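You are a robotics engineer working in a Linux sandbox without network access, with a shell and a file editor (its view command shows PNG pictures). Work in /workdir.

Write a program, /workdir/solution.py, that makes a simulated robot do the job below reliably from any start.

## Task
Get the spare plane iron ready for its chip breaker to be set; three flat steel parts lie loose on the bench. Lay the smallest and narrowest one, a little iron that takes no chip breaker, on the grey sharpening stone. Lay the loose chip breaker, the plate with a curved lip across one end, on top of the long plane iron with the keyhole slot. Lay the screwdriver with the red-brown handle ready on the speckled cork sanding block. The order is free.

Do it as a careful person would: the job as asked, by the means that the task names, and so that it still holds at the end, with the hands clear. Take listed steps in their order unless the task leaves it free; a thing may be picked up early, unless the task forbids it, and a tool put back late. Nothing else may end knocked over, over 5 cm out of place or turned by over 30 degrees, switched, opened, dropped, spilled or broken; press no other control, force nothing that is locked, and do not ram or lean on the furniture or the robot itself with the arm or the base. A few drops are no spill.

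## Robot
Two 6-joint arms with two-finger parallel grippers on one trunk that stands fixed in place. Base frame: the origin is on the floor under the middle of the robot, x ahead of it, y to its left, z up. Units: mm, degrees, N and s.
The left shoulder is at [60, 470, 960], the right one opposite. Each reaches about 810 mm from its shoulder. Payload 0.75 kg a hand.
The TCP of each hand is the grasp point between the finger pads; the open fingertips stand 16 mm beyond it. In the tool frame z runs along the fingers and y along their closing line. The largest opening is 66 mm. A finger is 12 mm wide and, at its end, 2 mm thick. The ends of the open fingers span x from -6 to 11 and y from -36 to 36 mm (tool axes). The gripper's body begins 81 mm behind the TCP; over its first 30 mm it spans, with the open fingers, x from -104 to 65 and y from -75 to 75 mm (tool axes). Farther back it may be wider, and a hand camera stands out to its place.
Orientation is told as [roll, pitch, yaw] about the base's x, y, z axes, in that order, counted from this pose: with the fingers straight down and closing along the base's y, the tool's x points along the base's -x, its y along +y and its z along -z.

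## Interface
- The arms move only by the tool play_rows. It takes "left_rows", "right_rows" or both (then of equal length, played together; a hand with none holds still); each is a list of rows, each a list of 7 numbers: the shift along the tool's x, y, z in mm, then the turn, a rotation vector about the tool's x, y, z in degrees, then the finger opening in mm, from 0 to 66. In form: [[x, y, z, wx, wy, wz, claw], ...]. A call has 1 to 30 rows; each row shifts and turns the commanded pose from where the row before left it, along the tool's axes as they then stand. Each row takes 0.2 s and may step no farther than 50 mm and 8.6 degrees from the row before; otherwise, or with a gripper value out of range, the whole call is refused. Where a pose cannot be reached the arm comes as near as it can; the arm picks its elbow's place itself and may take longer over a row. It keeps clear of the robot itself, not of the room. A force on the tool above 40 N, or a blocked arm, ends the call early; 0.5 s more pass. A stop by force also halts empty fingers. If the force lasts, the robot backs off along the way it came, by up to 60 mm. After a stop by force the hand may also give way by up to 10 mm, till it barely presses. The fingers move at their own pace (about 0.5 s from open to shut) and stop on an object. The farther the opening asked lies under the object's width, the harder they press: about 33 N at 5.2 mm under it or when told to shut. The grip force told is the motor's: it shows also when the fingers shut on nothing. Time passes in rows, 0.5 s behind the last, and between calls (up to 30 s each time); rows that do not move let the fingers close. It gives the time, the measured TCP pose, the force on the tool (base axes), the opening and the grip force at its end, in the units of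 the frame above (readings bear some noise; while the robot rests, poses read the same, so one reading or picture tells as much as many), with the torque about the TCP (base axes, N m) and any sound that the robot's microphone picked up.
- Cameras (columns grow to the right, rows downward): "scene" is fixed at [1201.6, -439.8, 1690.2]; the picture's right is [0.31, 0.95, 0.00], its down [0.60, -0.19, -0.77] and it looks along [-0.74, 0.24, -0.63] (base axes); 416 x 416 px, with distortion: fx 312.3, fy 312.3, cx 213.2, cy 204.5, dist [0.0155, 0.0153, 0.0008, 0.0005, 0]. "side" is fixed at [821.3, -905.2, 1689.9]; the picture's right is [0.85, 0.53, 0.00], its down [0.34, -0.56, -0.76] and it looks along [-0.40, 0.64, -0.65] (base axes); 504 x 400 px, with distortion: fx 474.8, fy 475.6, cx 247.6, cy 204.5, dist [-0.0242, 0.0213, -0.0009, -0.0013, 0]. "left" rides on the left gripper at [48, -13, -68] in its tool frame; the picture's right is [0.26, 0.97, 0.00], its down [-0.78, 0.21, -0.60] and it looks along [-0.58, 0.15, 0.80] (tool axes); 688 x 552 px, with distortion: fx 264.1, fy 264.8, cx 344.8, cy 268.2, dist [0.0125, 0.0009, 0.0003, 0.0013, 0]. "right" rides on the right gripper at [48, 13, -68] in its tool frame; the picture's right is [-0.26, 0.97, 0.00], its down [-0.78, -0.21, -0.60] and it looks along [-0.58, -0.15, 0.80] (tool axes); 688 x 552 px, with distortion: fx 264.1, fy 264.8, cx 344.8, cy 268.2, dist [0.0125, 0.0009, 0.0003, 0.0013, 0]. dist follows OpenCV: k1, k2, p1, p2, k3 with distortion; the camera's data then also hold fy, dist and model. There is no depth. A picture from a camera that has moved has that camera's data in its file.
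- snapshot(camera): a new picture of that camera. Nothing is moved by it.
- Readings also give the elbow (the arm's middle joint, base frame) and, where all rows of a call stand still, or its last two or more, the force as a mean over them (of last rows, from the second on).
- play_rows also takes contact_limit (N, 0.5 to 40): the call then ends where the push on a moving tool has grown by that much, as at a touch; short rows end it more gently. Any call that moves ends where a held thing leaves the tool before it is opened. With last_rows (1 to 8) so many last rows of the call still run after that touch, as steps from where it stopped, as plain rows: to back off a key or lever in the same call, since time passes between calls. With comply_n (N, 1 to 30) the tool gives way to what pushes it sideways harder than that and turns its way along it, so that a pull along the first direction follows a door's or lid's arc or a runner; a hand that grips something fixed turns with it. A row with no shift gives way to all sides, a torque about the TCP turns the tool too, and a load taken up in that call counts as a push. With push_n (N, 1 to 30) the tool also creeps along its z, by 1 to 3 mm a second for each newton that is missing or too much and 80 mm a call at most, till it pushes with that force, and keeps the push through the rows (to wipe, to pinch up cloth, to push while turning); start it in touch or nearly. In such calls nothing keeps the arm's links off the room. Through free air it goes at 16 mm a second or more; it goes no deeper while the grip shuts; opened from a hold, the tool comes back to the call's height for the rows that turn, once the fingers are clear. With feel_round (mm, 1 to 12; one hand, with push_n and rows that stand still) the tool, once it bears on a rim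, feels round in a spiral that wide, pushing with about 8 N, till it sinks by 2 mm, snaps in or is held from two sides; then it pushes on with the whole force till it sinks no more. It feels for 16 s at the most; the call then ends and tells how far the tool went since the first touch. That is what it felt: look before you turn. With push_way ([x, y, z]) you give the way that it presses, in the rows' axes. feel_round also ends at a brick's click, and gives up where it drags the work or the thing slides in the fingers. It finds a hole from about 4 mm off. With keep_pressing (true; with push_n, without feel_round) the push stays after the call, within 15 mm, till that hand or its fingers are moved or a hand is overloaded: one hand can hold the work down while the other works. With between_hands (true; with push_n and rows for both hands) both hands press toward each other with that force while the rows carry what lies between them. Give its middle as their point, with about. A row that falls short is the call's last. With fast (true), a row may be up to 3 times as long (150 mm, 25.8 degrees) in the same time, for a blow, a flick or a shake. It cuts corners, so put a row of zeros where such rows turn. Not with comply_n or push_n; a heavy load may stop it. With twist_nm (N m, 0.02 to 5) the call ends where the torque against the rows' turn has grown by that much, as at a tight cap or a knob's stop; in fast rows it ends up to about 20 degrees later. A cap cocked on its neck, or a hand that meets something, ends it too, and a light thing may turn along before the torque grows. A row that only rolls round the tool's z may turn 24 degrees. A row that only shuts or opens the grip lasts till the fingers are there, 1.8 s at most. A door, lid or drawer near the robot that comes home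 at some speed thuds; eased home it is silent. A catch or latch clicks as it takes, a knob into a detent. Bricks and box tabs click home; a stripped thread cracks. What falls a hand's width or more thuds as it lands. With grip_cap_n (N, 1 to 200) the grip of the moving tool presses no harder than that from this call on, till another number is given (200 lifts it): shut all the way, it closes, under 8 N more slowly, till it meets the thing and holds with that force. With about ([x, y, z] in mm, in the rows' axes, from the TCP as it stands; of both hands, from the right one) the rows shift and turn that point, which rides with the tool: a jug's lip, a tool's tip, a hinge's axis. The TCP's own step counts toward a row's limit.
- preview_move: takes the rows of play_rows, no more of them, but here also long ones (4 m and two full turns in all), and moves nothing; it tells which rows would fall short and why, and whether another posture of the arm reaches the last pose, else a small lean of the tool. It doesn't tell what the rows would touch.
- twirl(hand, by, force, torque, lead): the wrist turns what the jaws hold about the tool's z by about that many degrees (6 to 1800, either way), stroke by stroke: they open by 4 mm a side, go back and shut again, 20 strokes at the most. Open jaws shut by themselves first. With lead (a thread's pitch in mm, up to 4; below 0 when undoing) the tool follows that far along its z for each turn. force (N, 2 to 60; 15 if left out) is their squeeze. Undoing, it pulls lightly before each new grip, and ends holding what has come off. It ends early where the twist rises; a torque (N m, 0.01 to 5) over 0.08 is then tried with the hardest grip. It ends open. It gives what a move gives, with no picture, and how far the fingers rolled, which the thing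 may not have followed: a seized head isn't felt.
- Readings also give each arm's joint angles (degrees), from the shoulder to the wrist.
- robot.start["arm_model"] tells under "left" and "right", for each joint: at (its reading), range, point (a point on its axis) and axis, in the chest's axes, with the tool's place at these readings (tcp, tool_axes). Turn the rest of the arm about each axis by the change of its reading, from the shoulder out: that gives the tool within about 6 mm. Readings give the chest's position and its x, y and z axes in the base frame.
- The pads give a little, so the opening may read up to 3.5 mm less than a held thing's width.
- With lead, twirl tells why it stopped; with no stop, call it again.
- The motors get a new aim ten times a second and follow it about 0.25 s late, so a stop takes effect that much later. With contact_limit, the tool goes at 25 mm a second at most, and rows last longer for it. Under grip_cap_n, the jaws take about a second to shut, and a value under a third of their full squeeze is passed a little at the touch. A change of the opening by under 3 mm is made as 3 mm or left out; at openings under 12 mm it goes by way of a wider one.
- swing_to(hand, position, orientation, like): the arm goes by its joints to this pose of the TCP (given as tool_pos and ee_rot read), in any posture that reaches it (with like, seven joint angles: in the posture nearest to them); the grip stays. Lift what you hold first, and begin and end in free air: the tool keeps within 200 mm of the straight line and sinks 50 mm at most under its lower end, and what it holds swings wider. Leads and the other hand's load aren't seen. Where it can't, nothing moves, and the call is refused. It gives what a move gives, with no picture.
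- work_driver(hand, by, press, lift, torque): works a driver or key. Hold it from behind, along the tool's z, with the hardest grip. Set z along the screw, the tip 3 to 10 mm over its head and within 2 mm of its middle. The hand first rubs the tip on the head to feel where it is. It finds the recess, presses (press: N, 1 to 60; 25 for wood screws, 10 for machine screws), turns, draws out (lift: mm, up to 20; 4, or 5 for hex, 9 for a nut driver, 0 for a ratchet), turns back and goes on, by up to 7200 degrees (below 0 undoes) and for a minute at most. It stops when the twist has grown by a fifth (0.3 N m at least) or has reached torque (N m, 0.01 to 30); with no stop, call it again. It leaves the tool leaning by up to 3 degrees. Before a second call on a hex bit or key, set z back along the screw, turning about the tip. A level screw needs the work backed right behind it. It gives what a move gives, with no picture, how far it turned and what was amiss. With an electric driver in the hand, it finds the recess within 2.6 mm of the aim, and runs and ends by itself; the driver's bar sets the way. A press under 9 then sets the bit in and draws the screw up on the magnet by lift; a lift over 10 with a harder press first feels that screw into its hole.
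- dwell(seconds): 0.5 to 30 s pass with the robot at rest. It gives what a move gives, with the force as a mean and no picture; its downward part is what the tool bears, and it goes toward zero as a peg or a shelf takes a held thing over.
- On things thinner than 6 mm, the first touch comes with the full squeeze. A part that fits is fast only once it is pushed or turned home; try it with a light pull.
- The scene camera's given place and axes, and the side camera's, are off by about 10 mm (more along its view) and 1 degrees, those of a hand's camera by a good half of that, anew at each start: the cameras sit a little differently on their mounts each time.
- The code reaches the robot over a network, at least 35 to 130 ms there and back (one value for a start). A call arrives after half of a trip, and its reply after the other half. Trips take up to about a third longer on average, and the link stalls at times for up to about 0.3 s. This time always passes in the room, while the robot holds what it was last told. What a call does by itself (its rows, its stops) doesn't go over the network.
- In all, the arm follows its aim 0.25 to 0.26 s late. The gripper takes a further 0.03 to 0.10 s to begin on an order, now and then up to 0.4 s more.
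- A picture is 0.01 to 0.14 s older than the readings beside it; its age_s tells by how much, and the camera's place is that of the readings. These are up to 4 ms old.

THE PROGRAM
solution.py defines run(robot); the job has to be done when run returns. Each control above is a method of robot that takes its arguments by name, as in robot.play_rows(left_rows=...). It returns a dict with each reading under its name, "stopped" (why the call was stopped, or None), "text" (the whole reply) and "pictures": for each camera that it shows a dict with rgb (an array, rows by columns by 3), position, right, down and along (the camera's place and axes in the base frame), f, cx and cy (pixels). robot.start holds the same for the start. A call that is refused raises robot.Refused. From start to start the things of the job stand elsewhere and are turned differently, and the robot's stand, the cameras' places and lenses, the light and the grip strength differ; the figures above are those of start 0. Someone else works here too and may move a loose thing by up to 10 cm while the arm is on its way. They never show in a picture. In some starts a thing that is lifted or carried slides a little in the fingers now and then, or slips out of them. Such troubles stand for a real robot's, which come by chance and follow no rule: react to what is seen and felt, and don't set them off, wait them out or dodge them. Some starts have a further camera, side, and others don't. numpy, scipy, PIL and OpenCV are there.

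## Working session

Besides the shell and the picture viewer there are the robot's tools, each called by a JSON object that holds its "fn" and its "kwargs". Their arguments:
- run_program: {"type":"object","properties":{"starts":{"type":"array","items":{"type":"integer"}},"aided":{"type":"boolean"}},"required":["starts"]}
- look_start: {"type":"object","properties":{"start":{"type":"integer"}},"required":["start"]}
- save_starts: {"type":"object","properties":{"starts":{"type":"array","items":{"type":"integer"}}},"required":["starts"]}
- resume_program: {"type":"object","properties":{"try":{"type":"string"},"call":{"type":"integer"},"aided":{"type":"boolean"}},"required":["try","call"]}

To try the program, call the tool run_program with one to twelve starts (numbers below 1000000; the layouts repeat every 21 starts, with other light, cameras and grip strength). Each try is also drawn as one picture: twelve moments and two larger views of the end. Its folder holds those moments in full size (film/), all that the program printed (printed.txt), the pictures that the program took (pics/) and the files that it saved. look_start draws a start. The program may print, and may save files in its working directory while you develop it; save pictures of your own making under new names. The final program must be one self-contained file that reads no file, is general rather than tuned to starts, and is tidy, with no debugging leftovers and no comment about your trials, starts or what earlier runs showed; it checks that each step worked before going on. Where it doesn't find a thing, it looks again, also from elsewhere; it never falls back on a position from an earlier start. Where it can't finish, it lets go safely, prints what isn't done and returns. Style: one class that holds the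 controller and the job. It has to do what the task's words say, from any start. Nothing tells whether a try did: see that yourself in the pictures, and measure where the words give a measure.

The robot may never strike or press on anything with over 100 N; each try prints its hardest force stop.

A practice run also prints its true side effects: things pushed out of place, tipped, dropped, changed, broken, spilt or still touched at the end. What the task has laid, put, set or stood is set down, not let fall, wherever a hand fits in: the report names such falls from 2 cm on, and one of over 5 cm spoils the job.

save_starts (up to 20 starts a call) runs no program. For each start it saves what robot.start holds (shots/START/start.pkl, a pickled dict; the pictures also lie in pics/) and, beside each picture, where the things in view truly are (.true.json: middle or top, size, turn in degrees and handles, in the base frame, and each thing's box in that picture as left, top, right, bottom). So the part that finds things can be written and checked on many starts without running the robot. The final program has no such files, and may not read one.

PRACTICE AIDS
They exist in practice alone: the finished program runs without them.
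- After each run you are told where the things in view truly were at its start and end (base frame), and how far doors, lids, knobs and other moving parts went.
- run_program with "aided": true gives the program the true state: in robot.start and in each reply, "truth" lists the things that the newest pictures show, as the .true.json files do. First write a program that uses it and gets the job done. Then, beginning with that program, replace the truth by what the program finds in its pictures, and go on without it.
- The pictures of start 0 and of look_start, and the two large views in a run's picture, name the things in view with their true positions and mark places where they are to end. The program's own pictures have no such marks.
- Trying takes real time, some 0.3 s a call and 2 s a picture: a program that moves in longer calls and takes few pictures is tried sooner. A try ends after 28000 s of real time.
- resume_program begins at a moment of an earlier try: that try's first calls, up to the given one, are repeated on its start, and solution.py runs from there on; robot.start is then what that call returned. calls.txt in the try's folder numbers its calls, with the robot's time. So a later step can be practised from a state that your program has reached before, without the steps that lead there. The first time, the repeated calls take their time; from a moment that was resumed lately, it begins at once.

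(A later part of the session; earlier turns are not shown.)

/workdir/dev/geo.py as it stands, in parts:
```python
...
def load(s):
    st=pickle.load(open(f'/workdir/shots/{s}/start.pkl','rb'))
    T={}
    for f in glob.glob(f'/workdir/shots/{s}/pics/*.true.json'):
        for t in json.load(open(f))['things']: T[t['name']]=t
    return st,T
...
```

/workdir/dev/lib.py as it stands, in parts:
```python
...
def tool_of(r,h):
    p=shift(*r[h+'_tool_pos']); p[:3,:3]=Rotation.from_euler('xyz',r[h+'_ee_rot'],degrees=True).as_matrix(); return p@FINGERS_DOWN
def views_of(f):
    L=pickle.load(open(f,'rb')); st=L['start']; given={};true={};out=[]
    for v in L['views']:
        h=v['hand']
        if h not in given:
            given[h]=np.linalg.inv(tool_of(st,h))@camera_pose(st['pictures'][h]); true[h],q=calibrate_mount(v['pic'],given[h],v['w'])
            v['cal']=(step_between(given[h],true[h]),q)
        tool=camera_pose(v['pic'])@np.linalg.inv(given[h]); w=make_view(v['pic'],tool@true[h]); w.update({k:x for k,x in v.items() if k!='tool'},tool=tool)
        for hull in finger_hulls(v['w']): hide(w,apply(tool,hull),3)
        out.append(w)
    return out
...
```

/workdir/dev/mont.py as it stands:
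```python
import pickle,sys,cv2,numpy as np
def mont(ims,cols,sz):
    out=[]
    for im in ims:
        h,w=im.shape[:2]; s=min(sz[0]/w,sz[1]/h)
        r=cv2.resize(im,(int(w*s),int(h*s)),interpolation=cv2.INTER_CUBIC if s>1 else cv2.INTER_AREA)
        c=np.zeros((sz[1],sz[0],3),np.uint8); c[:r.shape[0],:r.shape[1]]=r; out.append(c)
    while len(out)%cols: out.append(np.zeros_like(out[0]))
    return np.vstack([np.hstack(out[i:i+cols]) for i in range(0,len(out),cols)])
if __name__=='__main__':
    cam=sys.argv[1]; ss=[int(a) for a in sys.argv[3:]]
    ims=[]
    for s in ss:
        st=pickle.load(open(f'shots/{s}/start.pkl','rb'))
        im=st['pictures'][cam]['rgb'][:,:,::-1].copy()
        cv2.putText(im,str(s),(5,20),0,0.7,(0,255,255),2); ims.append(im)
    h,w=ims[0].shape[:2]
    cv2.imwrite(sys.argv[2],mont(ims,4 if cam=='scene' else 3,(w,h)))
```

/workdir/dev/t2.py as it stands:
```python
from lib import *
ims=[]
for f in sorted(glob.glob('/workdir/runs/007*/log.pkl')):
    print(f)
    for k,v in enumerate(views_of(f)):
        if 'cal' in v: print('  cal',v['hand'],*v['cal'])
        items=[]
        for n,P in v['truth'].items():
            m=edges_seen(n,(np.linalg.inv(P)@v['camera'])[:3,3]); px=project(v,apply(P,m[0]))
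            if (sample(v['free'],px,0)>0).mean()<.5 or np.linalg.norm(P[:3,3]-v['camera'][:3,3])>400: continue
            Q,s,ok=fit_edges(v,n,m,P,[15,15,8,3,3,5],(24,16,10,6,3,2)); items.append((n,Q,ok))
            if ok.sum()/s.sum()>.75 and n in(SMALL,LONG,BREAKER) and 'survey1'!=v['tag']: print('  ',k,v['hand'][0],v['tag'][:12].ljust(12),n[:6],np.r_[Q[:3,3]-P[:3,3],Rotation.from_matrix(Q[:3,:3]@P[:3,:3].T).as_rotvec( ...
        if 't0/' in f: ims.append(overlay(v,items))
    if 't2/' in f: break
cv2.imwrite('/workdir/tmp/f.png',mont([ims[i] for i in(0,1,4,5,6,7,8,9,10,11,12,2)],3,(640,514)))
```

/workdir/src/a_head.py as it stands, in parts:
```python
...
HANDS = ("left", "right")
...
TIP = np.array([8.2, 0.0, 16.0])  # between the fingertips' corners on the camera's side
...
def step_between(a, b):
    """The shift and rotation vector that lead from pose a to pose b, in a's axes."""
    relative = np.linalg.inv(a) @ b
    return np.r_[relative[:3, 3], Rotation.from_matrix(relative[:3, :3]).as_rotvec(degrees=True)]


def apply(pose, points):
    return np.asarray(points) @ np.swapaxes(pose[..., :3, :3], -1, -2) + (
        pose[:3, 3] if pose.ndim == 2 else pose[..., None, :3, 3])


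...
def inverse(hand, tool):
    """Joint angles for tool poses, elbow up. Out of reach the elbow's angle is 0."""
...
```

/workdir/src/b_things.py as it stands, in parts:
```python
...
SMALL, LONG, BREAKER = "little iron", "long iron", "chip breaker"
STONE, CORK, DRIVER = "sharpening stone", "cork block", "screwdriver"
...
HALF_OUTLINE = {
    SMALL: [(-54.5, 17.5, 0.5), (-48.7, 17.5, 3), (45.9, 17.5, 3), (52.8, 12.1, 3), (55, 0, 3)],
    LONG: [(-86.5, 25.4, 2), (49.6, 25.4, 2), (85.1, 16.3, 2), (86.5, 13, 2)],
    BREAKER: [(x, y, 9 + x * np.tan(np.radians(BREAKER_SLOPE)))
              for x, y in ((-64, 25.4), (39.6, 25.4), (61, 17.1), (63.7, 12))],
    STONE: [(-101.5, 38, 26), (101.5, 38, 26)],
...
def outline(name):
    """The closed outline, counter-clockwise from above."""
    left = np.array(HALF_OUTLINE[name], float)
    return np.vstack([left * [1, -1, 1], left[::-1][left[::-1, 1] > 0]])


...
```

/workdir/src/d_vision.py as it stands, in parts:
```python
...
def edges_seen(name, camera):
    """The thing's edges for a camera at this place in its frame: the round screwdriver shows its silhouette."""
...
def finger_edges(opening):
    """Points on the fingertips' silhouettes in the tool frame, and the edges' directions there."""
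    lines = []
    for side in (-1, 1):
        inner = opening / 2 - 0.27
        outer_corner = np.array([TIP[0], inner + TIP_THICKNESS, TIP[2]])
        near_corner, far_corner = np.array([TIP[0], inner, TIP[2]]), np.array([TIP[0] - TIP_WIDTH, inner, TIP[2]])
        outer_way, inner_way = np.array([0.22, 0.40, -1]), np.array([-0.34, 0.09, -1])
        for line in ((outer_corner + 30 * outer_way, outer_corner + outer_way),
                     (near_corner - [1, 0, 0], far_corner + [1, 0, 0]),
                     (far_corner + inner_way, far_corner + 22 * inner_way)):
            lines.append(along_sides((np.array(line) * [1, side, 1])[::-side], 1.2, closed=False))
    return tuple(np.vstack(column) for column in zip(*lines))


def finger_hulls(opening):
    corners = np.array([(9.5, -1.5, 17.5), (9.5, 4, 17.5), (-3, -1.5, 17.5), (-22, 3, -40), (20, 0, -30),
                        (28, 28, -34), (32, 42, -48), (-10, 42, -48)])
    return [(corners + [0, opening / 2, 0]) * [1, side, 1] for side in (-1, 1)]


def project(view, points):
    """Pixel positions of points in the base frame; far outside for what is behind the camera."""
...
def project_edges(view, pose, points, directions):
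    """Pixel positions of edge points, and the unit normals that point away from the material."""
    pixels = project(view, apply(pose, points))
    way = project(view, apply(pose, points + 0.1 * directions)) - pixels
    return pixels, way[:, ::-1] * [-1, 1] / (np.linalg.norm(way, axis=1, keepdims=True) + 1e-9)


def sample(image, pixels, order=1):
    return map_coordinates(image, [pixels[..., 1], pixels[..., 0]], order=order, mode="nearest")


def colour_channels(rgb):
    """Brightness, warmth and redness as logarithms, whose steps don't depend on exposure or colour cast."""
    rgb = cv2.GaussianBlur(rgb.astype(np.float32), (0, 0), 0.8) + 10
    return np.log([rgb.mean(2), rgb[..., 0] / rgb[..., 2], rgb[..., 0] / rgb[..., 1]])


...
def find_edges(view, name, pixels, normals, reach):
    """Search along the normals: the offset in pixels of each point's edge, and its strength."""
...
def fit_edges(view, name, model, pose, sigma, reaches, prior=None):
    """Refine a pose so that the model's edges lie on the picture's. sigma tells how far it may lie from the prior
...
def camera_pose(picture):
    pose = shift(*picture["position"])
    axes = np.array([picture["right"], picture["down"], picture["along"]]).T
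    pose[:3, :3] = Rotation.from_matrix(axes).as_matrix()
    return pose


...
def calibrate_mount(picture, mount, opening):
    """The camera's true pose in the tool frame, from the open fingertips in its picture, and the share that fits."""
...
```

View /workdir/tmp/f.png

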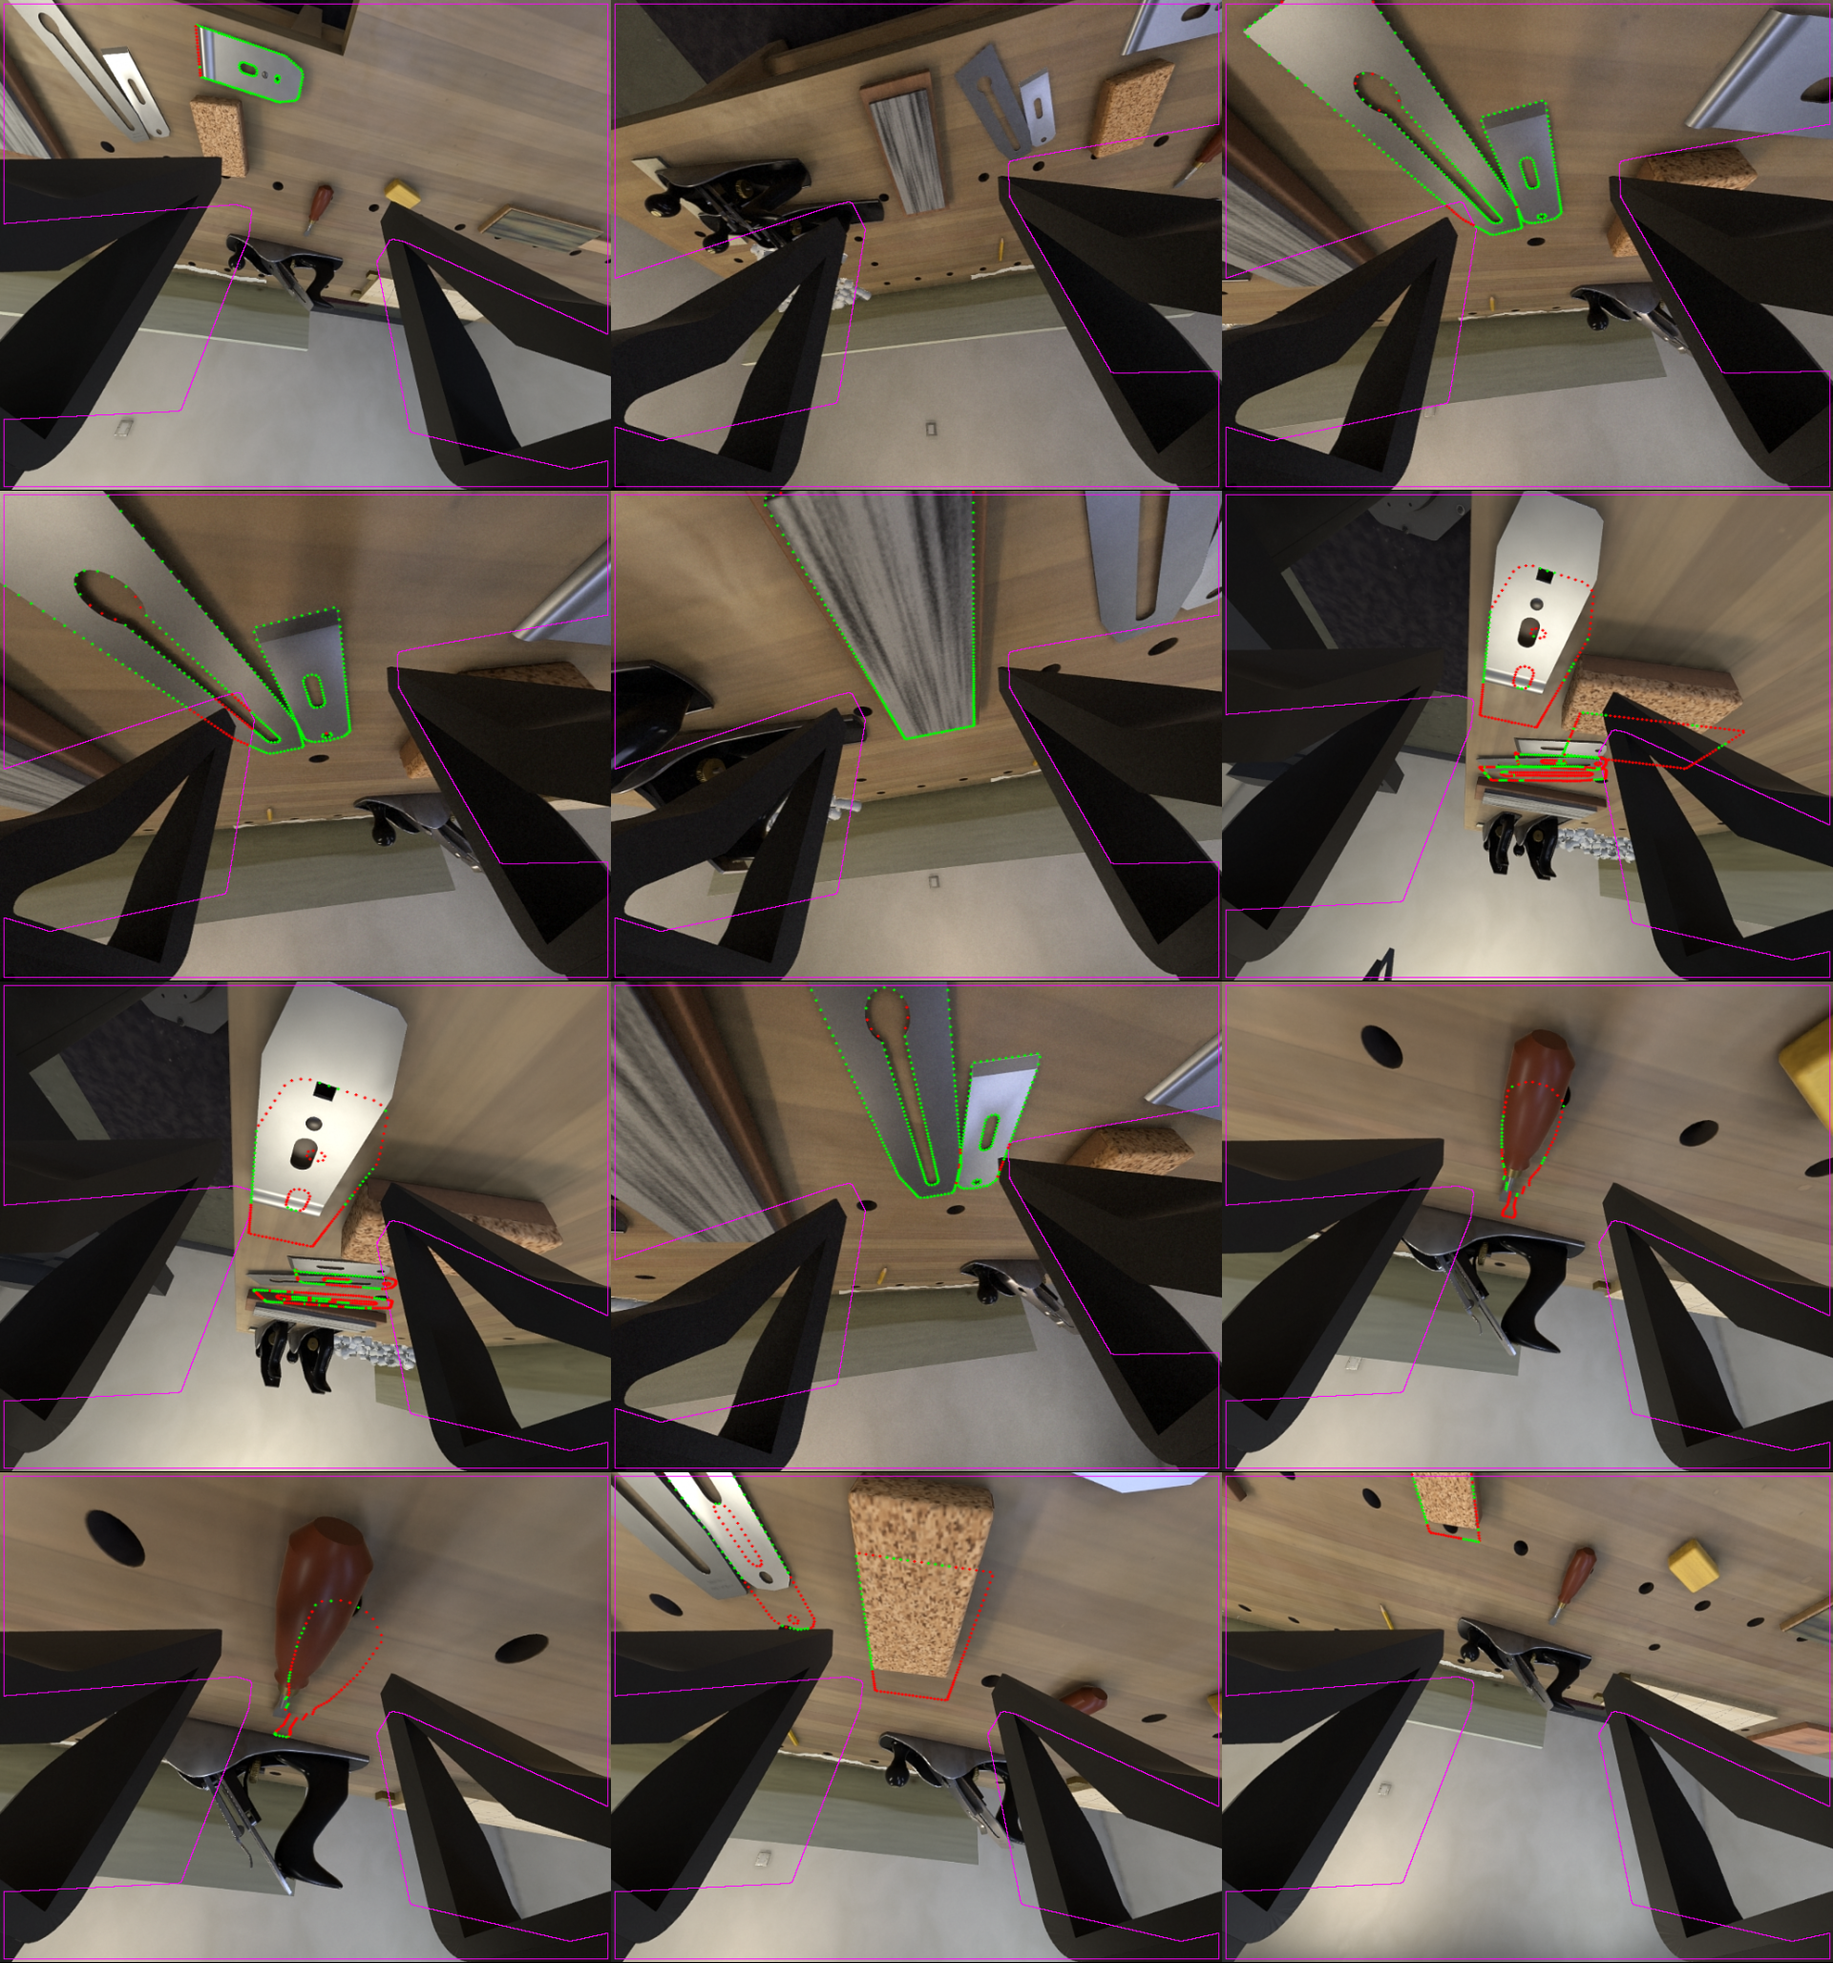

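```bash
cd /workdir/dev; sed -i 's/\[1, side, 1\])\[::-side\]/[1, side, 1])[::side]/' ../src/d_vision.py
python - <<'E'
s=open('/workdir/src/d_vision.py').read()
s=s.replace("""(-3, -1.5, 17.5), (-22, 3, -40), (20, 0, -30),
                        (28, 28, -34), (32, 42, -48), (-10, 42, -48)])""","""(-3, -1.5, 17.5), (-36, 5, -80), (20, 0, -30),
                        (20, 25, -30), (20, 42, -48), (-36, 42, -80)])""")
open('/workdir/src/d_vision.py','w').write(s)
s=open('lib.py').read()
s=s.replace("""            given[h]=np.linalg.inv(tool_of(st,h))@camera_pose(st['pictures'][h]); true[h],q=calibrate_mount(v['pic'],given[h],v['w'])
            v['cal']=(step_between(given[h],true[h]),q)""","""            given[h]=np.linalg.inv(tool_of(st,h))@camera_pose(st['pictures'][h]); C=[calibrate_mount(u['pic'],given[h],u['w']) for u in L['views'] if u['hand']==h and u['w']>40][:6]
            true[h],q=max(C,key=lambda c:c[1]); v['cal']=(step_between(given[h],true[h]),[(round(float(c[1]),2),round(float(np.linalg.norm(apply(true[h]@np.linalg.inv(c[0]),TIP)-TIP)),1)) for c in C])""")
open('lib.py','w').write(s)
E
sed -i "s/    if 't2\/' in f: break//; s/(0,1,4,5,6,7,8,9,10,11,12,2)\],3/(0,5,8,11,12,6)],3/" t2.py; python t2.py
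```

```text
/workdir/runs/007_start0/log.pkl
  cal left [ 1.12  3.01  4.36 -0.41  0.09 -0.26] [(0.99, 0.1), (1.0, 0.0), (0.89, 0.2), (0.94, 0.1), (1.0, 0.1), (1.0, 0.1)]
   0 l survey0      chip b [ 9.8  1.9  1.   0.1 -1.2  0.9] 1.0 0.88
  cal right [ 0.13 -1.13 -0.06  0.04 -0.14  0.17] [(0.84, 0.2), (1.0, 0.0), (1.0, 0.1), (1.0, 0.2), (0.78, 0.2), (1.0, 0.2)]
   4 r high little  little [ 0.  -1.8  2.5  0.2  0.4 -2.2] 1.0 1.0
   4 r high little  long i [-0.4 -0.7  2.4  3.1  1.  -1.3] 0.94 0.97
   5 r low little i little [ 0.2 -1.7  1.8  0.2  0.1 -2.1] 1.0 0.99
   5 r low little i long i [-1.1 -0.8  2.5  3.4  1.1 -1.2] 0.79 0.97
   6 r high sharpen long i [ 4.2 -1.8  4.2  3.2  0.8 -1.3] 0.6 0.99
   7 l high chip br little [ 5.8  7.4 -1.4 -0.  -0.3 -0.7] 0.82 0.92
   7 l high chip br chip b [ 2.1  0.7 -5.   2.  -0.9 -0.1] 0.96 0.98
   7 l high chip br long i [ 2.2  1.2 -3.7  4.1  1.   0.1] 0.98 0.92
   8 l low chip bre little [ 1.3  1.4 -4.1 -0.3 -1.  -0.4] 0.9 0.98
   8 l low chip bre chip b [ 1.6 -0.1 -5.2  1.4 -0.9 -0.2] 0.97 0.97
   9 r high long ir little [ 1.  -1.6  1.9  0.6  0.5 -1.7] 0.9 0.98
   9 r high long ir long i [-0.3 -0.2  2.7  3.2  1.7 -1.2] 0.86 0.96
/workdir/runs/007_start12/log.pkl
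  cal left [ 5.24 -1.16 -4.62 -0.33  0.02 -0.28] [(0.98, 0.0), (0.96, 0.1), (1.0, 0.0), (1.0, 0.0), (0.87, 0.5)]
  cal right [-0.66  1.48 -4.55 -0.39  0.16 -0.08] [(0.89, 0.1), (1.0, 0.0), (0.99, 0.2), (0.98, 0.3), (0.97, 0.2), (0.98, 0.3)]
   4 r high little  little [ 0.9 -1.3 -0.7 -1.1 -0.1  0.3] 1.0 1.0
   4 r high little  long i [ 2.6 -0.5  0.7 -1.5 -0.6  0.5] 0.53 1.0
   5 r low little i little [ 1.3 -0.2 -0.4 -1.2 -0.5  0.3] 1.0 1.0
   7 r high chip br chip b [-0.3  4.2 -4.4 -2.4 -1.1  0.4] 1.0 0.91
   8 r low chip bre chip b [-0.6  5.4 -4.4 -1.9 -1.   0.3] 1.0 0.9
   9 r high long ir little [-3.6 -1.1 -1.4 -0.8 -0.3  0.8] 0.77 0.98
   9 r high long ir chip b [-6.4 -1.7 -3.5 -0.7 -0.1  1.6] 0.45 0.81
   9 r high long ir long i [ 0.1  0.6 -1.  -1.4 -0.4  0.9] 1.0 0.98
/workdir/runs/007_start15/log.pkl
  cal left [-5.33  2.08  2.8  -0.48 -0.14  0.2 ] [(0.94, 0.1), (0.97, 0.0), (0.79, 0.3), (0.96, 0.3), (0.72, 5.9), (0.74, 0.4)]
   0 l survey0      chip b [-3.  -4.9 -2.4  2.6 -2.  -2.2] 1.0 0.99
  cal right [ 4.86  2.75 -4.35  0.   -0.    0.3 ] [(0.62, 8.9), (1.0, 0.0), (0.91, 0.3), (1.0, 0.1)]
   4 l high little  little [-2.5 -3.4  1.8 -0.1 -0.4 -2.2] 0.99 1.0
   4 l high little  long i [-4.6 -5.2  1.9 -0.1 -0.4 -2.1] 0.66 0.99
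   5 l low little i little [-1.5 -2.7  1.4 -0.4 -0.5 -2.1] 0.92 1.0
   5 l low little i long i [-3.9 -4.3  2.1 -0.2 -0.6 -2. ] 0.59 0.99
   6 r high sharpen long i [ 0.6  2.7 -1.8 -2.  -2.7  2.9] 0.51 1.0
   7 l high chip br little [-2.9 -4.4  5.9 -2.3 -0.7 -2. ] 1.0 0.99
   7 l high chip br chip b [ 1.7 -4.7 -0.  -0.1 -1.4 -2.1] 0.93 0.97
   8 l low chip bre little [-3.2 -2.9  5.4 -2.2 -0.6 -2.1] 1.0 0.98
   8 l low chip bre chip b [ 1.3 -3.9 -0.5 -0.9 -1.6 -2. ] 0.91 0.97
   9 r high long ir little [-0.8  2.7 -3.2 -0.5 -3.3  3.1] 0.8 1.0
   9 r high long ir long i [ 1.3  5.2  2.7 -0.8 -3.   2.3] 0.88 0.97
/workdir/runs/007_start2/log.pkl
  cal left [ 1.64 -0.53 -0.75 -0.37 -0.04  0.26] [(1.0, 0.0), (0.93, 0.1), (0.95, 0.1), (0.97, 0.1), (0.81, 0.2), (0.84, 0.1)]
   0 l survey0      chip b [ -2.6 -13.7  -0.7   0.4  -1.4   1.7] 1.0 0.99
  cal right [ 0.78 -3.26 -0.82 -0.05 -0.04 -0.12] [(0.68, 0.2), (1.0, 0.0), (0.56, 9.2), (1.0, 0.1)]
   4 l high little  little [ 1.8 -3.8  5.  -1.2  0.7  2.3] 1.0 0.99
   4 l high little  chip b [ 1.5 -7.3  4.3 -2.1  1.5  1.9] 0.72 1.0
   6 r high sharpen long i [-8.1 -0.8 -0.1 -0.1  0.1  3. ] 0.61 1.0
   7 l high chip br little [-3.2  0.2 -1.7 -1.4  0.1  3.4] 0.66 0.88
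   7 l high chip br chip b [ 0.4 -4.9  1.7 -1.6  1.   2.5] 0.97 0.98
   8 l low chip bre little [-1.1  0.7 -4.3  0.2 -1.7  4.8] 0.62 0.94
   8 l low chip bre chip b [ 1.2 -2.6  0.8 -2.4  0.7  2.9] 0.91 0.94
   9 r high long ir long i [-2.2  0.6  0.4  0.  -0.1  3.1] 0.87 0.98
/workdir/runs/007_start8/log.pkl
  cal left [ 8.08 -3.94 -1.41 -0.07 -0.03 -0.46] [(1.0, 0.0), (0.96, 0.2), (0.9, 0.2), (0.93, 0.1), (0.93, 0.1), (1.0, 0.1)]
  cal right [-3.09  1.95 -9.61 -0.11 -0.1   0.37] [(0.89, 0.1), (0.98, 0.2), (1.0, 0.0), (1.0, 0.1), (0.92, 0.3), (1.0, 0.1)]
   4 r high little  little [ 1.8 -1.3 -0.  -1.2  0.2  1.7] 1.0 0.99
   4 r high little  long i [2.6 0.2 2.2 1.3 0.5 2. ] 0.95 1.0
   5 r low little i little [ 1.5 -0.4 -0.7 -1.2 -0.2  1.8] 1.0 0.96
   5 r low little i long i [2.  1.2 2.1 1.5 0.6 2.1] 0.88 1.0
   6 r high sharpen long i [-1.3 -5.3 -1.5  1.6  0.8  2. ] 0.52 1.0
   7 l high chip br little [-5.  -4.9 -4.3 -0.5 -4.8 -3.3] 1.0 0.93
   7 l high chip br chip b [ 5.7 -5.8 -4.1  0.3 -2.6 -3.5] 1.0 0.86
   8 l low chip bre chip b [ 4.3 -6.1 -3.7  0.3 -2.8 -3.7] 1.0 0.86
   9 r high long ir little [ 1.4 -2.7 -3.3 -1.1  1.6  2.7] 0.7 0.95
   9 r high long ir long i [ 1.4 -1.4  1.4  1.5  0.8  2.2] 0.89 0.96
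   10 l high screwdr chip b [ -6.3   6.4 -10.5   2.   -2.6  -3.4] 1.0 0.99
   11 l low screwdri chip b [-10.3   1.3 -10.6   1.5  -3.3  -4.1] 1.0 1.0
/workdir/runs/007_start9/log.pkl
  cal left [ 2.3  -5.34  7.3  -0.24  0.03  0.39] [(0.94, 0.0), (0.89, 0.1), (0.9, 0.1), (0.93, 0.0), (0.85, 0.2), (0.92, 0.2)]
   0 l survey0      chip b [-1.1  4.6  0.9  0.2 -0.3  0.3] 1.0 0.87
  cal right [ 0.65 -5.04  6.31 -0.33  0.05  0.52] [(0.65, 8.9), (0.97, 0.1), (1.0, 0.0), (1.0, 0.1)]
   4 l high little  little [ 0.2  3.1 -3.8  0.8  0.6  0. ] 0.97 1.0
   4 l high little  long i [ 0.4  3.4 -5.6  0.6  0.3 -0.1] 0.96 1.0
   5 l low little i little [ 1.   2.3 -3.1  0.7  0.3  0. ] 0.94 1.0
   5 l low little i long i [ 0.9  2.5 -4.5  0.7  0.2 -0.1] 0.76 0.99
   7 l high chip br little [ 3.3  8.  -1.7  0.7  0.7  0.3] 1.0 0.79
   7 l high chip br chip b [-2.1  3.8 -5.2  2.3  0.3 -0.7] 0.9 0.98
   7 l high chip br long i [-4.9  5.5 -7.6  1.2  0.7  0.6] 0.94 0.86
   8 l low chip bre little [ 4.7  8.2 -1.9  0.9  0.7  0.4] 1.0 0.76
   8 l low chip bre chip b [-1.3  2.4 -5.1  1.3 -0.2 -0.9] 0.88 0.97
   8 l low chip bre long i [-4.1  4.  -7.7  1.3  1.1 -0.2] 0.93 0.99
   9 r high long ir little [ 5.  -2.4  3.6  3.9  4.1 -5.9] 0.88 1.0
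   9 r high long ir long i [-3.4 -6.  -3.8  2.7  4.2 -5.7] 0.86 0.98
```

View /workdir/tmp/f.png

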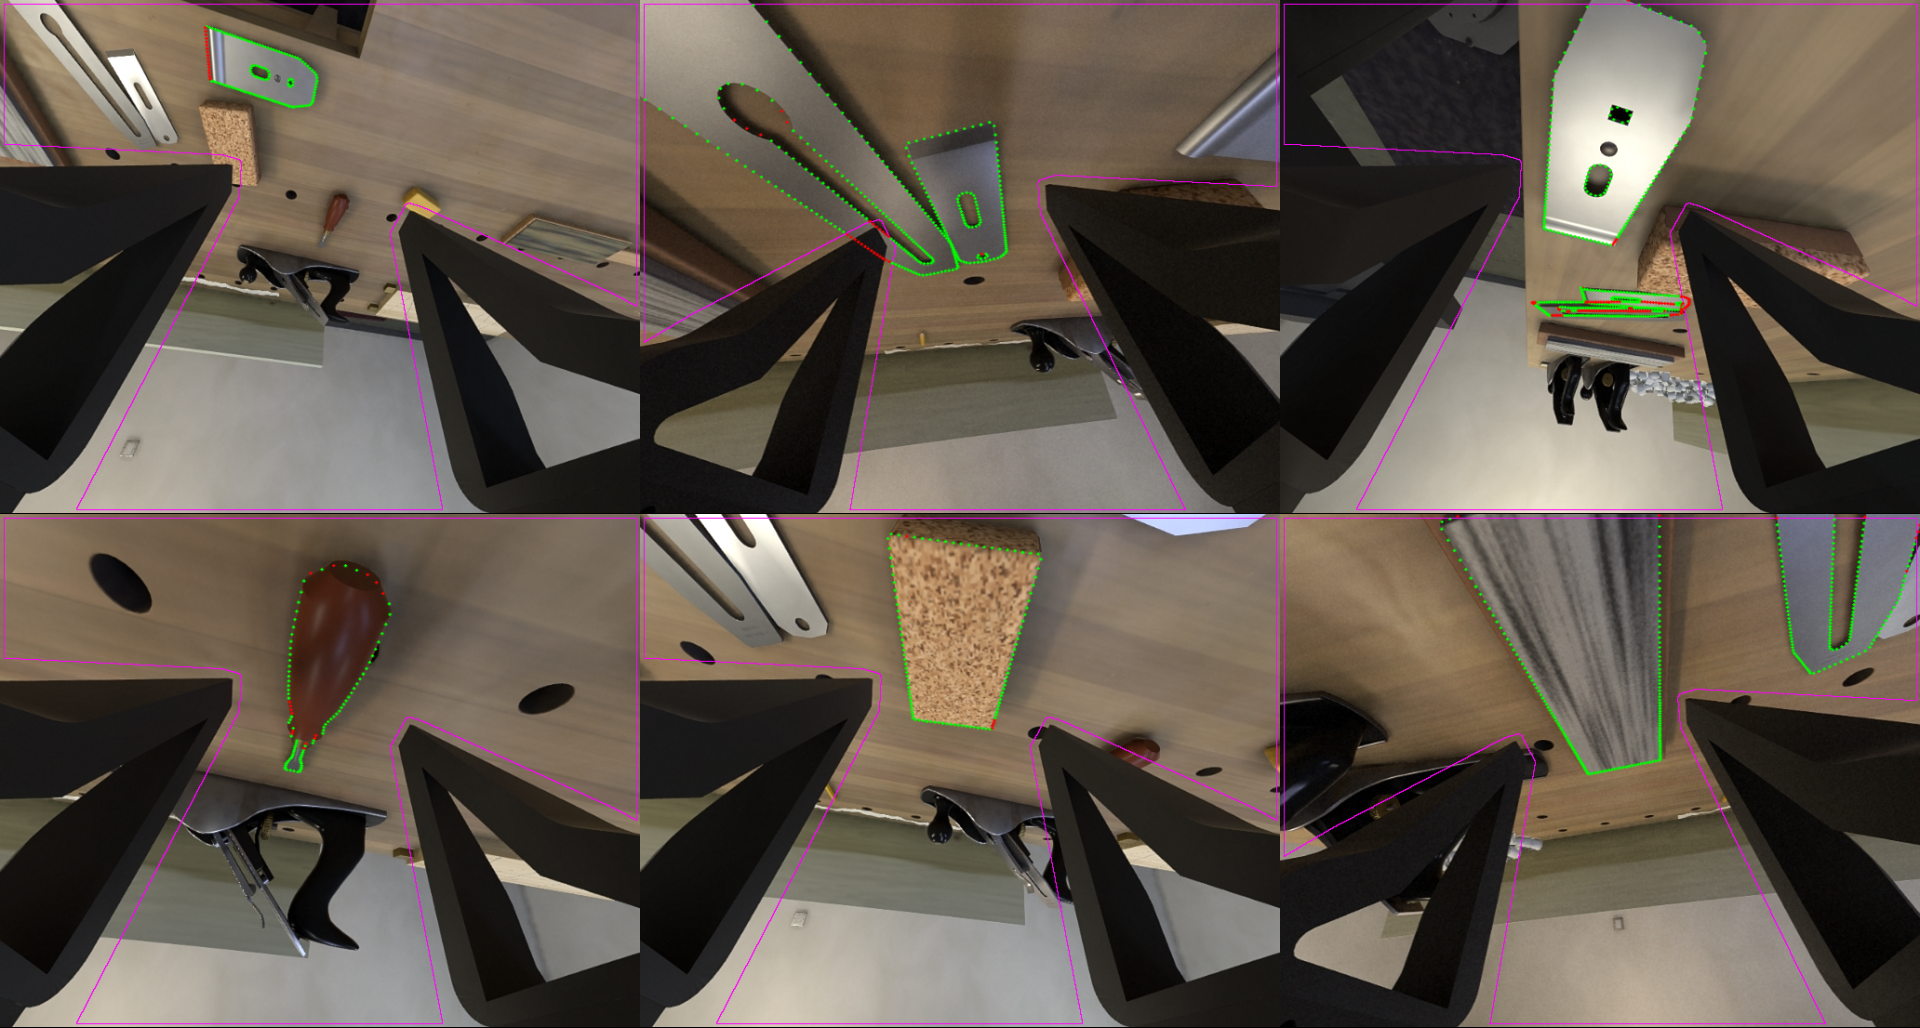

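```bash
cd /workdir/dev; cat > t3.py <<'E'
from lib import *
def inner(name):
    o=outline(name); h=np.abs(o).max(0)
    if name==DRIVER: return np.array([(x,y,12+.07*x) for x in range(14,64,4) for y in(-6,0,6)],float)
    P=np.array([(x,y*h[1],0) for x in np.linspace(-.7,.6,16)*h[0] for y in((-.62,.62) if name in(SMALL,LONG,BREAKER) else(-.7,-.3,0,.3,.7))]); P[:,2]=np.interp(P[:,0],*np.array(HALF_OUTLINE[name])[:,[0,2]].T); return P
S={}
for f in sorted(glob.glob('/workdir/runs/007*/log.pkl')):
    for k,v in enumerate(views_of(f)):
        done=False
        for n,P in v['truth'].items():
            m=edges_seen(n,(np.linalg.inv(P)@v['camera'])[:3,3]); px=project(v,apply(P,m[0]))
            if n==BREAKER: m=tuple(a[m[0][:,0]>-46] for a in m)
            d=P[:3,3]-v['camera'][:3,3]
            if (sample(v['free'],px,0)>0).mean()<.6 or -d[2]/np.linalg.norm(d)<.45: continue
            Q,s,ok=fit_edges(v,n,m,P,[15,15,8,3,3,5],(24,16,10,6,3,2) if np.linalg.norm(d)<250 else(16,12,8,5,3,2))
            if ok.sum()/max(1,s.sum())<.8: continue
            px,nr=project_edges(v,Q,*m); st=find_edges(v,n,px,nr,2)[1]
            ip=project(v,apply(Q,inner(n))); ip=ip[sample(v['free'],ip,0)>0]
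            c=[np.median(sample(ch,ip)) for ch in v['channels']]
            g=np.median(np.hypot(*[sample(v['channels'][0],ip+e)-sample(v['channels'][0],ip-e) for e in np.eye(2)*.5]))
            rp=m[0]+8*np.cross(m[1],[0,0,1]); rp=project(v,apply(Q,rp)); rp=rp[sample(v['free'],rp,0)>0]; r=[np.median(sample(ch,rp)) for ch in v['channels']]
            S.setdefault(n,[]).append([*np.subtract(c,r),c[1],c[2],g*10,np.median(st[s])*10,ok.sum()/s.sum()])
            if n in(SMALL,BREAKER) and not done or n==LONG and 't0/' not in f and 't8/' not in f and not done:
                done=True; print(f[22:-8],k,v['hand'][0],n[:4],step_between(v['tool'],P@np.linalg.inv(Q)@v['tool']).round(1),inverse(v['hand'],v['tool']).round())
for n,a in S.items(): print(n,len(a),'\n',np.percentile(a,[0,10,50,90,100],axis=0))
E
python t3.py | sort -s -k1,1 -k3,3 | grep start ; python t3.py | grep -v start
```

```text
t0 0 l litt [ 6.6 -9.4 -4.1 -1.   1.   0.1] [-44.  25.  38.  10. 107. -40.]
t0 1 r litt [ 2.5  8.1  4.5  0.  -0.3 -2.7] [ 44.  25.  38. -11. 107.  39.]
t0 4 r litt [ 1.1  0.1  2.6 -0.6 -0.3 -2.1] [ 51.  45.  52. -15.  63.  37.]
t0 5 r litt [ 0.4  0.4  1.8 -0.6 -0.1 -2. ] [ 50.  49.  51. -15.  60.  36.]
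t0 7 l litt [-8.6 -7.1  1.1  0.1  0.  -0.7] [-33.  32.  69. -18.  68.  62.]
t0 8 l chip [-0.5 -1.  -4.8  0.6 -0.8 -0.4] [-34.  35.  72. -18.  63.  62.]
t0 9 r litt [-0.2  1.3  1.8 -0.  -0.2 -1.8] [44. 38. 63. -9. 56. 21.]
t12 0 l litt [  7.4 -13.1  -6.7  -1.    0.9  -1.9] [-44.  24.  39.  11. 107. -40.]
t12 1 r chip [-3.8  5.6  1.8 -1.1  1.1  0.3] [ 44.  25.  38. -10. 107.  39.]
t12 3 r litt [ 8.8  7.6  2.6 -0.5 -1.1  0.2] [ 42.  23.  49. -21.  84.  39.]
t12 4 r litt [ 0.4  0.4 -0.8 -0.7 -0.4  0.8] [ 40.  52.  44. -10.  51.  18.]
t12 5 r litt [ 0.7 -0.3 -1.  -0.9 -0.1  1. ] [40. 58. 38. -9. 50. 17.]
t12 7 r chip [-1.7 -0.4 -3.  -0.  -0.7  0.7] [ 39.  55.  39.  34.  63. -62.]
t12 8 r chip [-1.2 -0.6 -3.8 -0.  -0.8  0.7] [ 40.  60.  36.  34.  60. -61.]
t12 9 r long [ 0.1 -1.2 -1.  -0.5 -0.2  1.6] [ 38.  25.  91. -17.  25.  25.]
t15 0 l chip [-2.5  4.6  1.4 -0.5  0.5 -2.7] [-44.  25.  37.  11. 107. -40.]
t15 1 r long [ 9.4  9.5 -0.1  0.4  1.8 -0.2] [ 44.  25.  38. -11. 107.  40.]
t15 4 l litt [-0.1  3.4  1.9 -0.8  0.4 -2.1] [-55.  46.  49.  13.  63. -31.]
t15 5 l litt [ 0.2  2.7  1.4 -1.   0.6 -1.9] [-54.  51.  48.  13.  60. -30.]
t15 7 l chip [ 2.8 -0.1 -1.   0.6  1.4 -2.4] [-34.  33.  68. -18.  68.  61.]
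t15 8 l chip [ 2.2 -0.3 -1.3  0.7  1.7 -2.4] [-36.  36.  71. -18.  62.  61.]
t15 9 r litt [ 1.3 -4.8 -1.4 -0.5  2.7  3.6] [44. 38. 64. -9. 55. 21.]
t2 0 l litt [-9.3 10.3  3.6 -0.7  0.6  1.8] [-44.  25.  38.  11. 107. -40.]
t2 1 r long [-0.2  1.1  1.3  1.4 -0.7  3.9] [ 44.  25.  39. -11. 106.  40.]
t2 4 l litt [ 3.6 -1.7  3.2  0.4  1.3  2.4] [-28.  45.  51. -23.  74.  68.]
t2 6 r long [-0.9  1.   0.6  1.2 -0.1  2.8] [ 35.  26.  78. -15.  55.  35.]
t2 7 l litt [ 1.   0.4 -0.9  1.1  1.3  3.3] [-34.  33.  68. -18.  68.  60.]
t2 8 l litt [ 2.5 -1.8 -7.7  3.2 -0.2  4. ] [-36.  36.  70. -18.  63.  62.]
t2 9 r long [-1.1 -0.3  1.   1.3  0.1  2.8] [44. 38. 63. -9. 56. 21.]
t8 4 r litt [ 2.1  1.1 -0.  -0.8 -0.6  1.8] [57. 48. 43. -6. 82. 35.]
t8 5 r litt [ 1.3  0.5 -0.9 -0.9 -0.3  2. ] [57. 49. 47. -6. 76. 36.]
t8 7 l litt [ 2.3  1.5 -7.5  4.2  0.5 -4. ] [-38.  25.  80.  -8.  70.  54.]
t8 8 l chip [ 5.6 -1.8 -4.8  2.1 -0.4 -4.1] [-38.  27.  82.  -9.  64.  55.]
t8 9 r litt [ 3.1  2.3 -5.2  0.9 -2.   2.5] [ 53.  39.  61. -12.  57.  30.]
t8 10 l chip [-7.6 -4.4 -6.6  1.  -0.8 -4. ] [ -8.   2. 106. -10.  71.  85.]
t9 0 l litt [ 2.5 -7.   1.9  0.1 -0.7  0.4] [-44.  24.  38.  10. 107. -39.]
t9 1 r litt [-10.6   9.5  -3.5   2.1  -2.   -5.8] [ 44.  26.  38. -11. 107.  40.]
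t9 4 l litt [-1.3 -2.1 -3.2  0.5 -0.9 -0.2] [-47.  47.  48.  10.  62. -24.]
t9 5 l litt [-0.9 -2.  -2.9  0.5 -0.6 -0.2] [-47.  51.  47.  10.  59. -23.]
t9 7 l chip [-3.7  1.5 -3.5 -0.5 -0.5 -0.7] [-26.  36.  62. -19.  73.  68.]
t9 8 l chip [-3.   1.1 -4.1 -0.5 -0.8 -0.8] [-27.  39.  65. -19.  67.  69.]
t9 9 r litt [-2.8  9.  -1.7  2.5 -1.9 -7.6] [45. 56. 33. -8. 68. 19.]
little iron 26 
 [[ 0.07 -0.51 -0.19 -0.27 -0.08  0.04  1.4   0.88]
 [ 0.09 -0.47 -0.17 -0.25 -0.06  0.06  1.63  0.93]
 [ 0.3  -0.34 -0.13 -0.08 -0.02  0.09  2.03  1.  ]
 [ 0.55 -0.22 -0.09  0.07  0.03  0.15  2.47  1.  ]
 [ 0.72 -0.08 -0.04  0.09  0.04  0.41  3.25  1.  ]]
long iron 25 
 [[-0.2  -0.53 -0.19 -0.3  -0.07  0.02  1.3   0.82]
 [-0.17 -0.51 -0.18 -0.21 -0.05  0.05  1.42  0.96]
 [-0.03 -0.37 -0.14 -0.07 -0.01  0.06  1.64  0.99]
 [ 0.28 -0.27 -0.11  0.1   0.04  0.08  1.91  1.  ]
 [ 0.47 -0.21 -0.09  0.16  0.07  0.1   2.02  1.  ]]
screwdriver 12 
 [[-0.62  0.28  0.34  0.49  0.45  0.16  1.4   0.8 ]
 [-0.53  0.3   0.35  0.5   0.46  0.18  1.7   0.82]
 [-0.48  0.38  0.37  0.58  0.48  0.22  2.55  0.89]
 [-0.33  0.44  0.39  0.7   0.51  0.49  3.03  0.92]
 [-0.32  0.46  0.4   0.72  0.51  0.51  3.42  0.96]]
cork block 19 
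 [[0.27 0.11 0.06 0.4  0.18 0.21 0.63 0.87]
 [0.31 0.12 0.06 0.41 0.19 0.25 0.74 0.91]
 [0.35 0.15 0.08 0.46 0.21 0.4  0.96 0.96]
 [0.46 0.2  0.09 0.55 0.24 0.45 1.16 1.  ]
 [0.73 0.24 0.1  0.56 0.25 0.48 1.22 1.  ]]
sharpening stone 14 
 [[ 0.14 -0.53 -0.23 -0.09 -0.03  0.23  1.85  0.82]
 [ 0.16 -0.42 -0.18 -0.08 -0.03  0.25  1.87  0.94]
 [ 0.29 -0.4  -0.16 -0.03 -0.    0.28  1.95  1.  ]
 [ 0.38 -0.37 -0.15  0.1   0.05  0.33  2.13  1.  ]
 [ 0.53 -0.36 -0.14  0.11  0.05  0.35  2.16  1.  ]]
chip breaker 19 
 [[ 0.17 -0.51 -0.18 -0.34 -0.11  0.02  1.62  0.94]
 [ 0.2  -0.48 -0.18 -0.31 -0.09  0.04  1.84  0.98]
 [ 0.69 -0.27 -0.12  0.02  0.    0.05  2.32  1.  ]
 [ 0.76 -0.24 -0.11  0.09  0.03  0.06  2.61  1.  ]
 [ 0.81 -0.22 -0.1   0.1   0.04  0.07  2.78  1.  ]]
```

```bash
cd /workdir/dev; cat > t4.py <<'E'
from lib import *
A={}
for f in sorted(glob.glob('/workdir/runs/007*/log.pkl')):
    L=pickle.load(open(f,'rb')); B={}
    for m in L['moves']:
        h=m['h']; q=inverse(h,m['tool']); d=q-m['q0']; l=inverse(h,m['cmd'])-q
        for j in range(6):
            if abs(d[j])>(.8 if j in(1,2,4) else .4): A.setdefault((j,d[j]>0,m['tag']=='low'),[]).append(l[j]); B.setdefault((h,j,d[j]>0),[]).append(l[j])
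    for h in HANDS: print(f[22:-8],h[0],' '.join('j%d %5.2f/%5.2f'%(j,np.mean(B.get((h,j,False),np.nan)),np.mean(B.get((h,j,True),np.nan))) for j in range(6)))
for k in sorted(A): print(k,len(A[k]),np.round([np.mean(A[k]),np.std(A[k])],2))
E
python t4.py
```

```text
t0 l j0 -0.24/ 0.23 j1 -1.79/-0.29 j2 -0.85/-0.31 j3 -0.15/ 0.28 j4 -0.18/ 0.05 j5 -0.20/ 0.10
t0 r j0 -0.17/ 0.15 j1 -1.98/-0.44 j2 -0.31/ 0.14 j3 -0.16/ 0.09 j4 -0.47/ 0.02 j5 -0.14/ 0.02
t12 l j0 -0.12/ 0.21 j1 -1.75/-0.15 j2 -1.05/-0.16 j3 -0.06/ 0.38 j4 -0.19/ 0.21 j5 -0.20/ 0.15
t12 r j0 -0.29/ 0.09 j1 -2.04/-0.25 j2 -0.99/-0.23 j3  0.05/ 0.23 j4  0.02/ 0.15 j5 -0.30/-0.01
t15 l j0 -0.19/ 0.21 j1 -1.57/-0.12 j2 -0.96/-0.41 j3 -0.14/ 0.25 j4 -0.16/ 0.17 j5 -0.13/ 0.17
t15 r j0 -0.19/ 0.07 j1 -1.56/-0.26 j2 -0.44/-0.16 j3 -0.24/ 0.14 j4 -0.43/ 0.40 j5 -0.18/ 0.09
t2 l j0 -0.13/ 0.09 j1 -1.65/-0.23 j2 -1.05/-0.34 j3 -0.16/ 0.16 j4 -0.20/ 0.37 j5 -0.22/ 0.03
t2 r j0 -0.24/ 0.24 j1 -1.43/-0.24 j2 -0.83/-0.09 j3 -0.34/ 0.23 j4 -0.44/ 0.18 j5 -0.17/ 0.27
t8 l j0 -0.16/ 0.19 j1 -1.69/-0.08 j2 -1.37/ 0.01 j3 -0.07/ 0.08 j4 -0.27/ 0.26 j5  0.01/ 0.07
t8 r j0 -0.04/ 0.11 j1 -1.12/-0.38 j2 -0.71/-0.30 j3 -0.15/ 0.03 j4 -0.24/ 0.13 j5 -0.02/ 0.09
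t9 l j0 -0.09/ 0.21 j1 -1.74/-0.23 j2 -0.89/-0.29 j3 -0.18/ 0.24 j4 -0.08/ 0.38 j5 -0.06/ 0.24
t9 r j0 -0.12/ 0.17 j1 -1.62/-0.04 j2 -1.43/ 0.02 j3 -0.30/ 0.13 j4 -0.12/-0.09 j5 -0.03/-0.08
(0, np.False_, False) 64 [-0.17  0.19]
(0, np.False_, True) 9 [-0.16  0.07]
(0, np.True_, False) 54 [0.17 0.17]
(0, np.True_, True) 8 [0.2  0.12]
(1, np.False_, False) 76 [-1.65  0.7 ]
(1, np.False_, True) 1 [-2.9  0. ]
(1, np.True_, False) 57 [-0.21  0.24]
(1, np.True_, True) 17 [-0.29  0.23]
(2, np.False_, False) 49 [-0.94  0.51]
(2, np.False_, True) 6 [-0.62  0.34]
(2, np.True_, False) 90 [-0.24  0.58]
(2, np.True_, True) 13 [0.08 0.3 ]
(3, np.False_, False) 72 [-0.15  0.22]
(3, np.False_, True) 14 [-0.1   0.19]
(3, np.True_, False) 62 [0.22 0.21]
(3, np.True_, True) 10 [0.1  0.21]
(4, np.False_, False) 79 [-0.18  0.38]
(4, np.False_, True) 22 [-0.33  0.3 ]
(4, np.True_, False) 61 [0.21 0.29]
(4, np.True_, True) 3 [-0.05  0.04]
(5, np.False_, False) 61 [-0.16  0.3 ]
(5, np.False_, True) 11 [-0.07  0.21]
(5, np.True_, False) 70 [0.11 0.26]
(5, np.True_, True) 15 [0.07 0.24]
```

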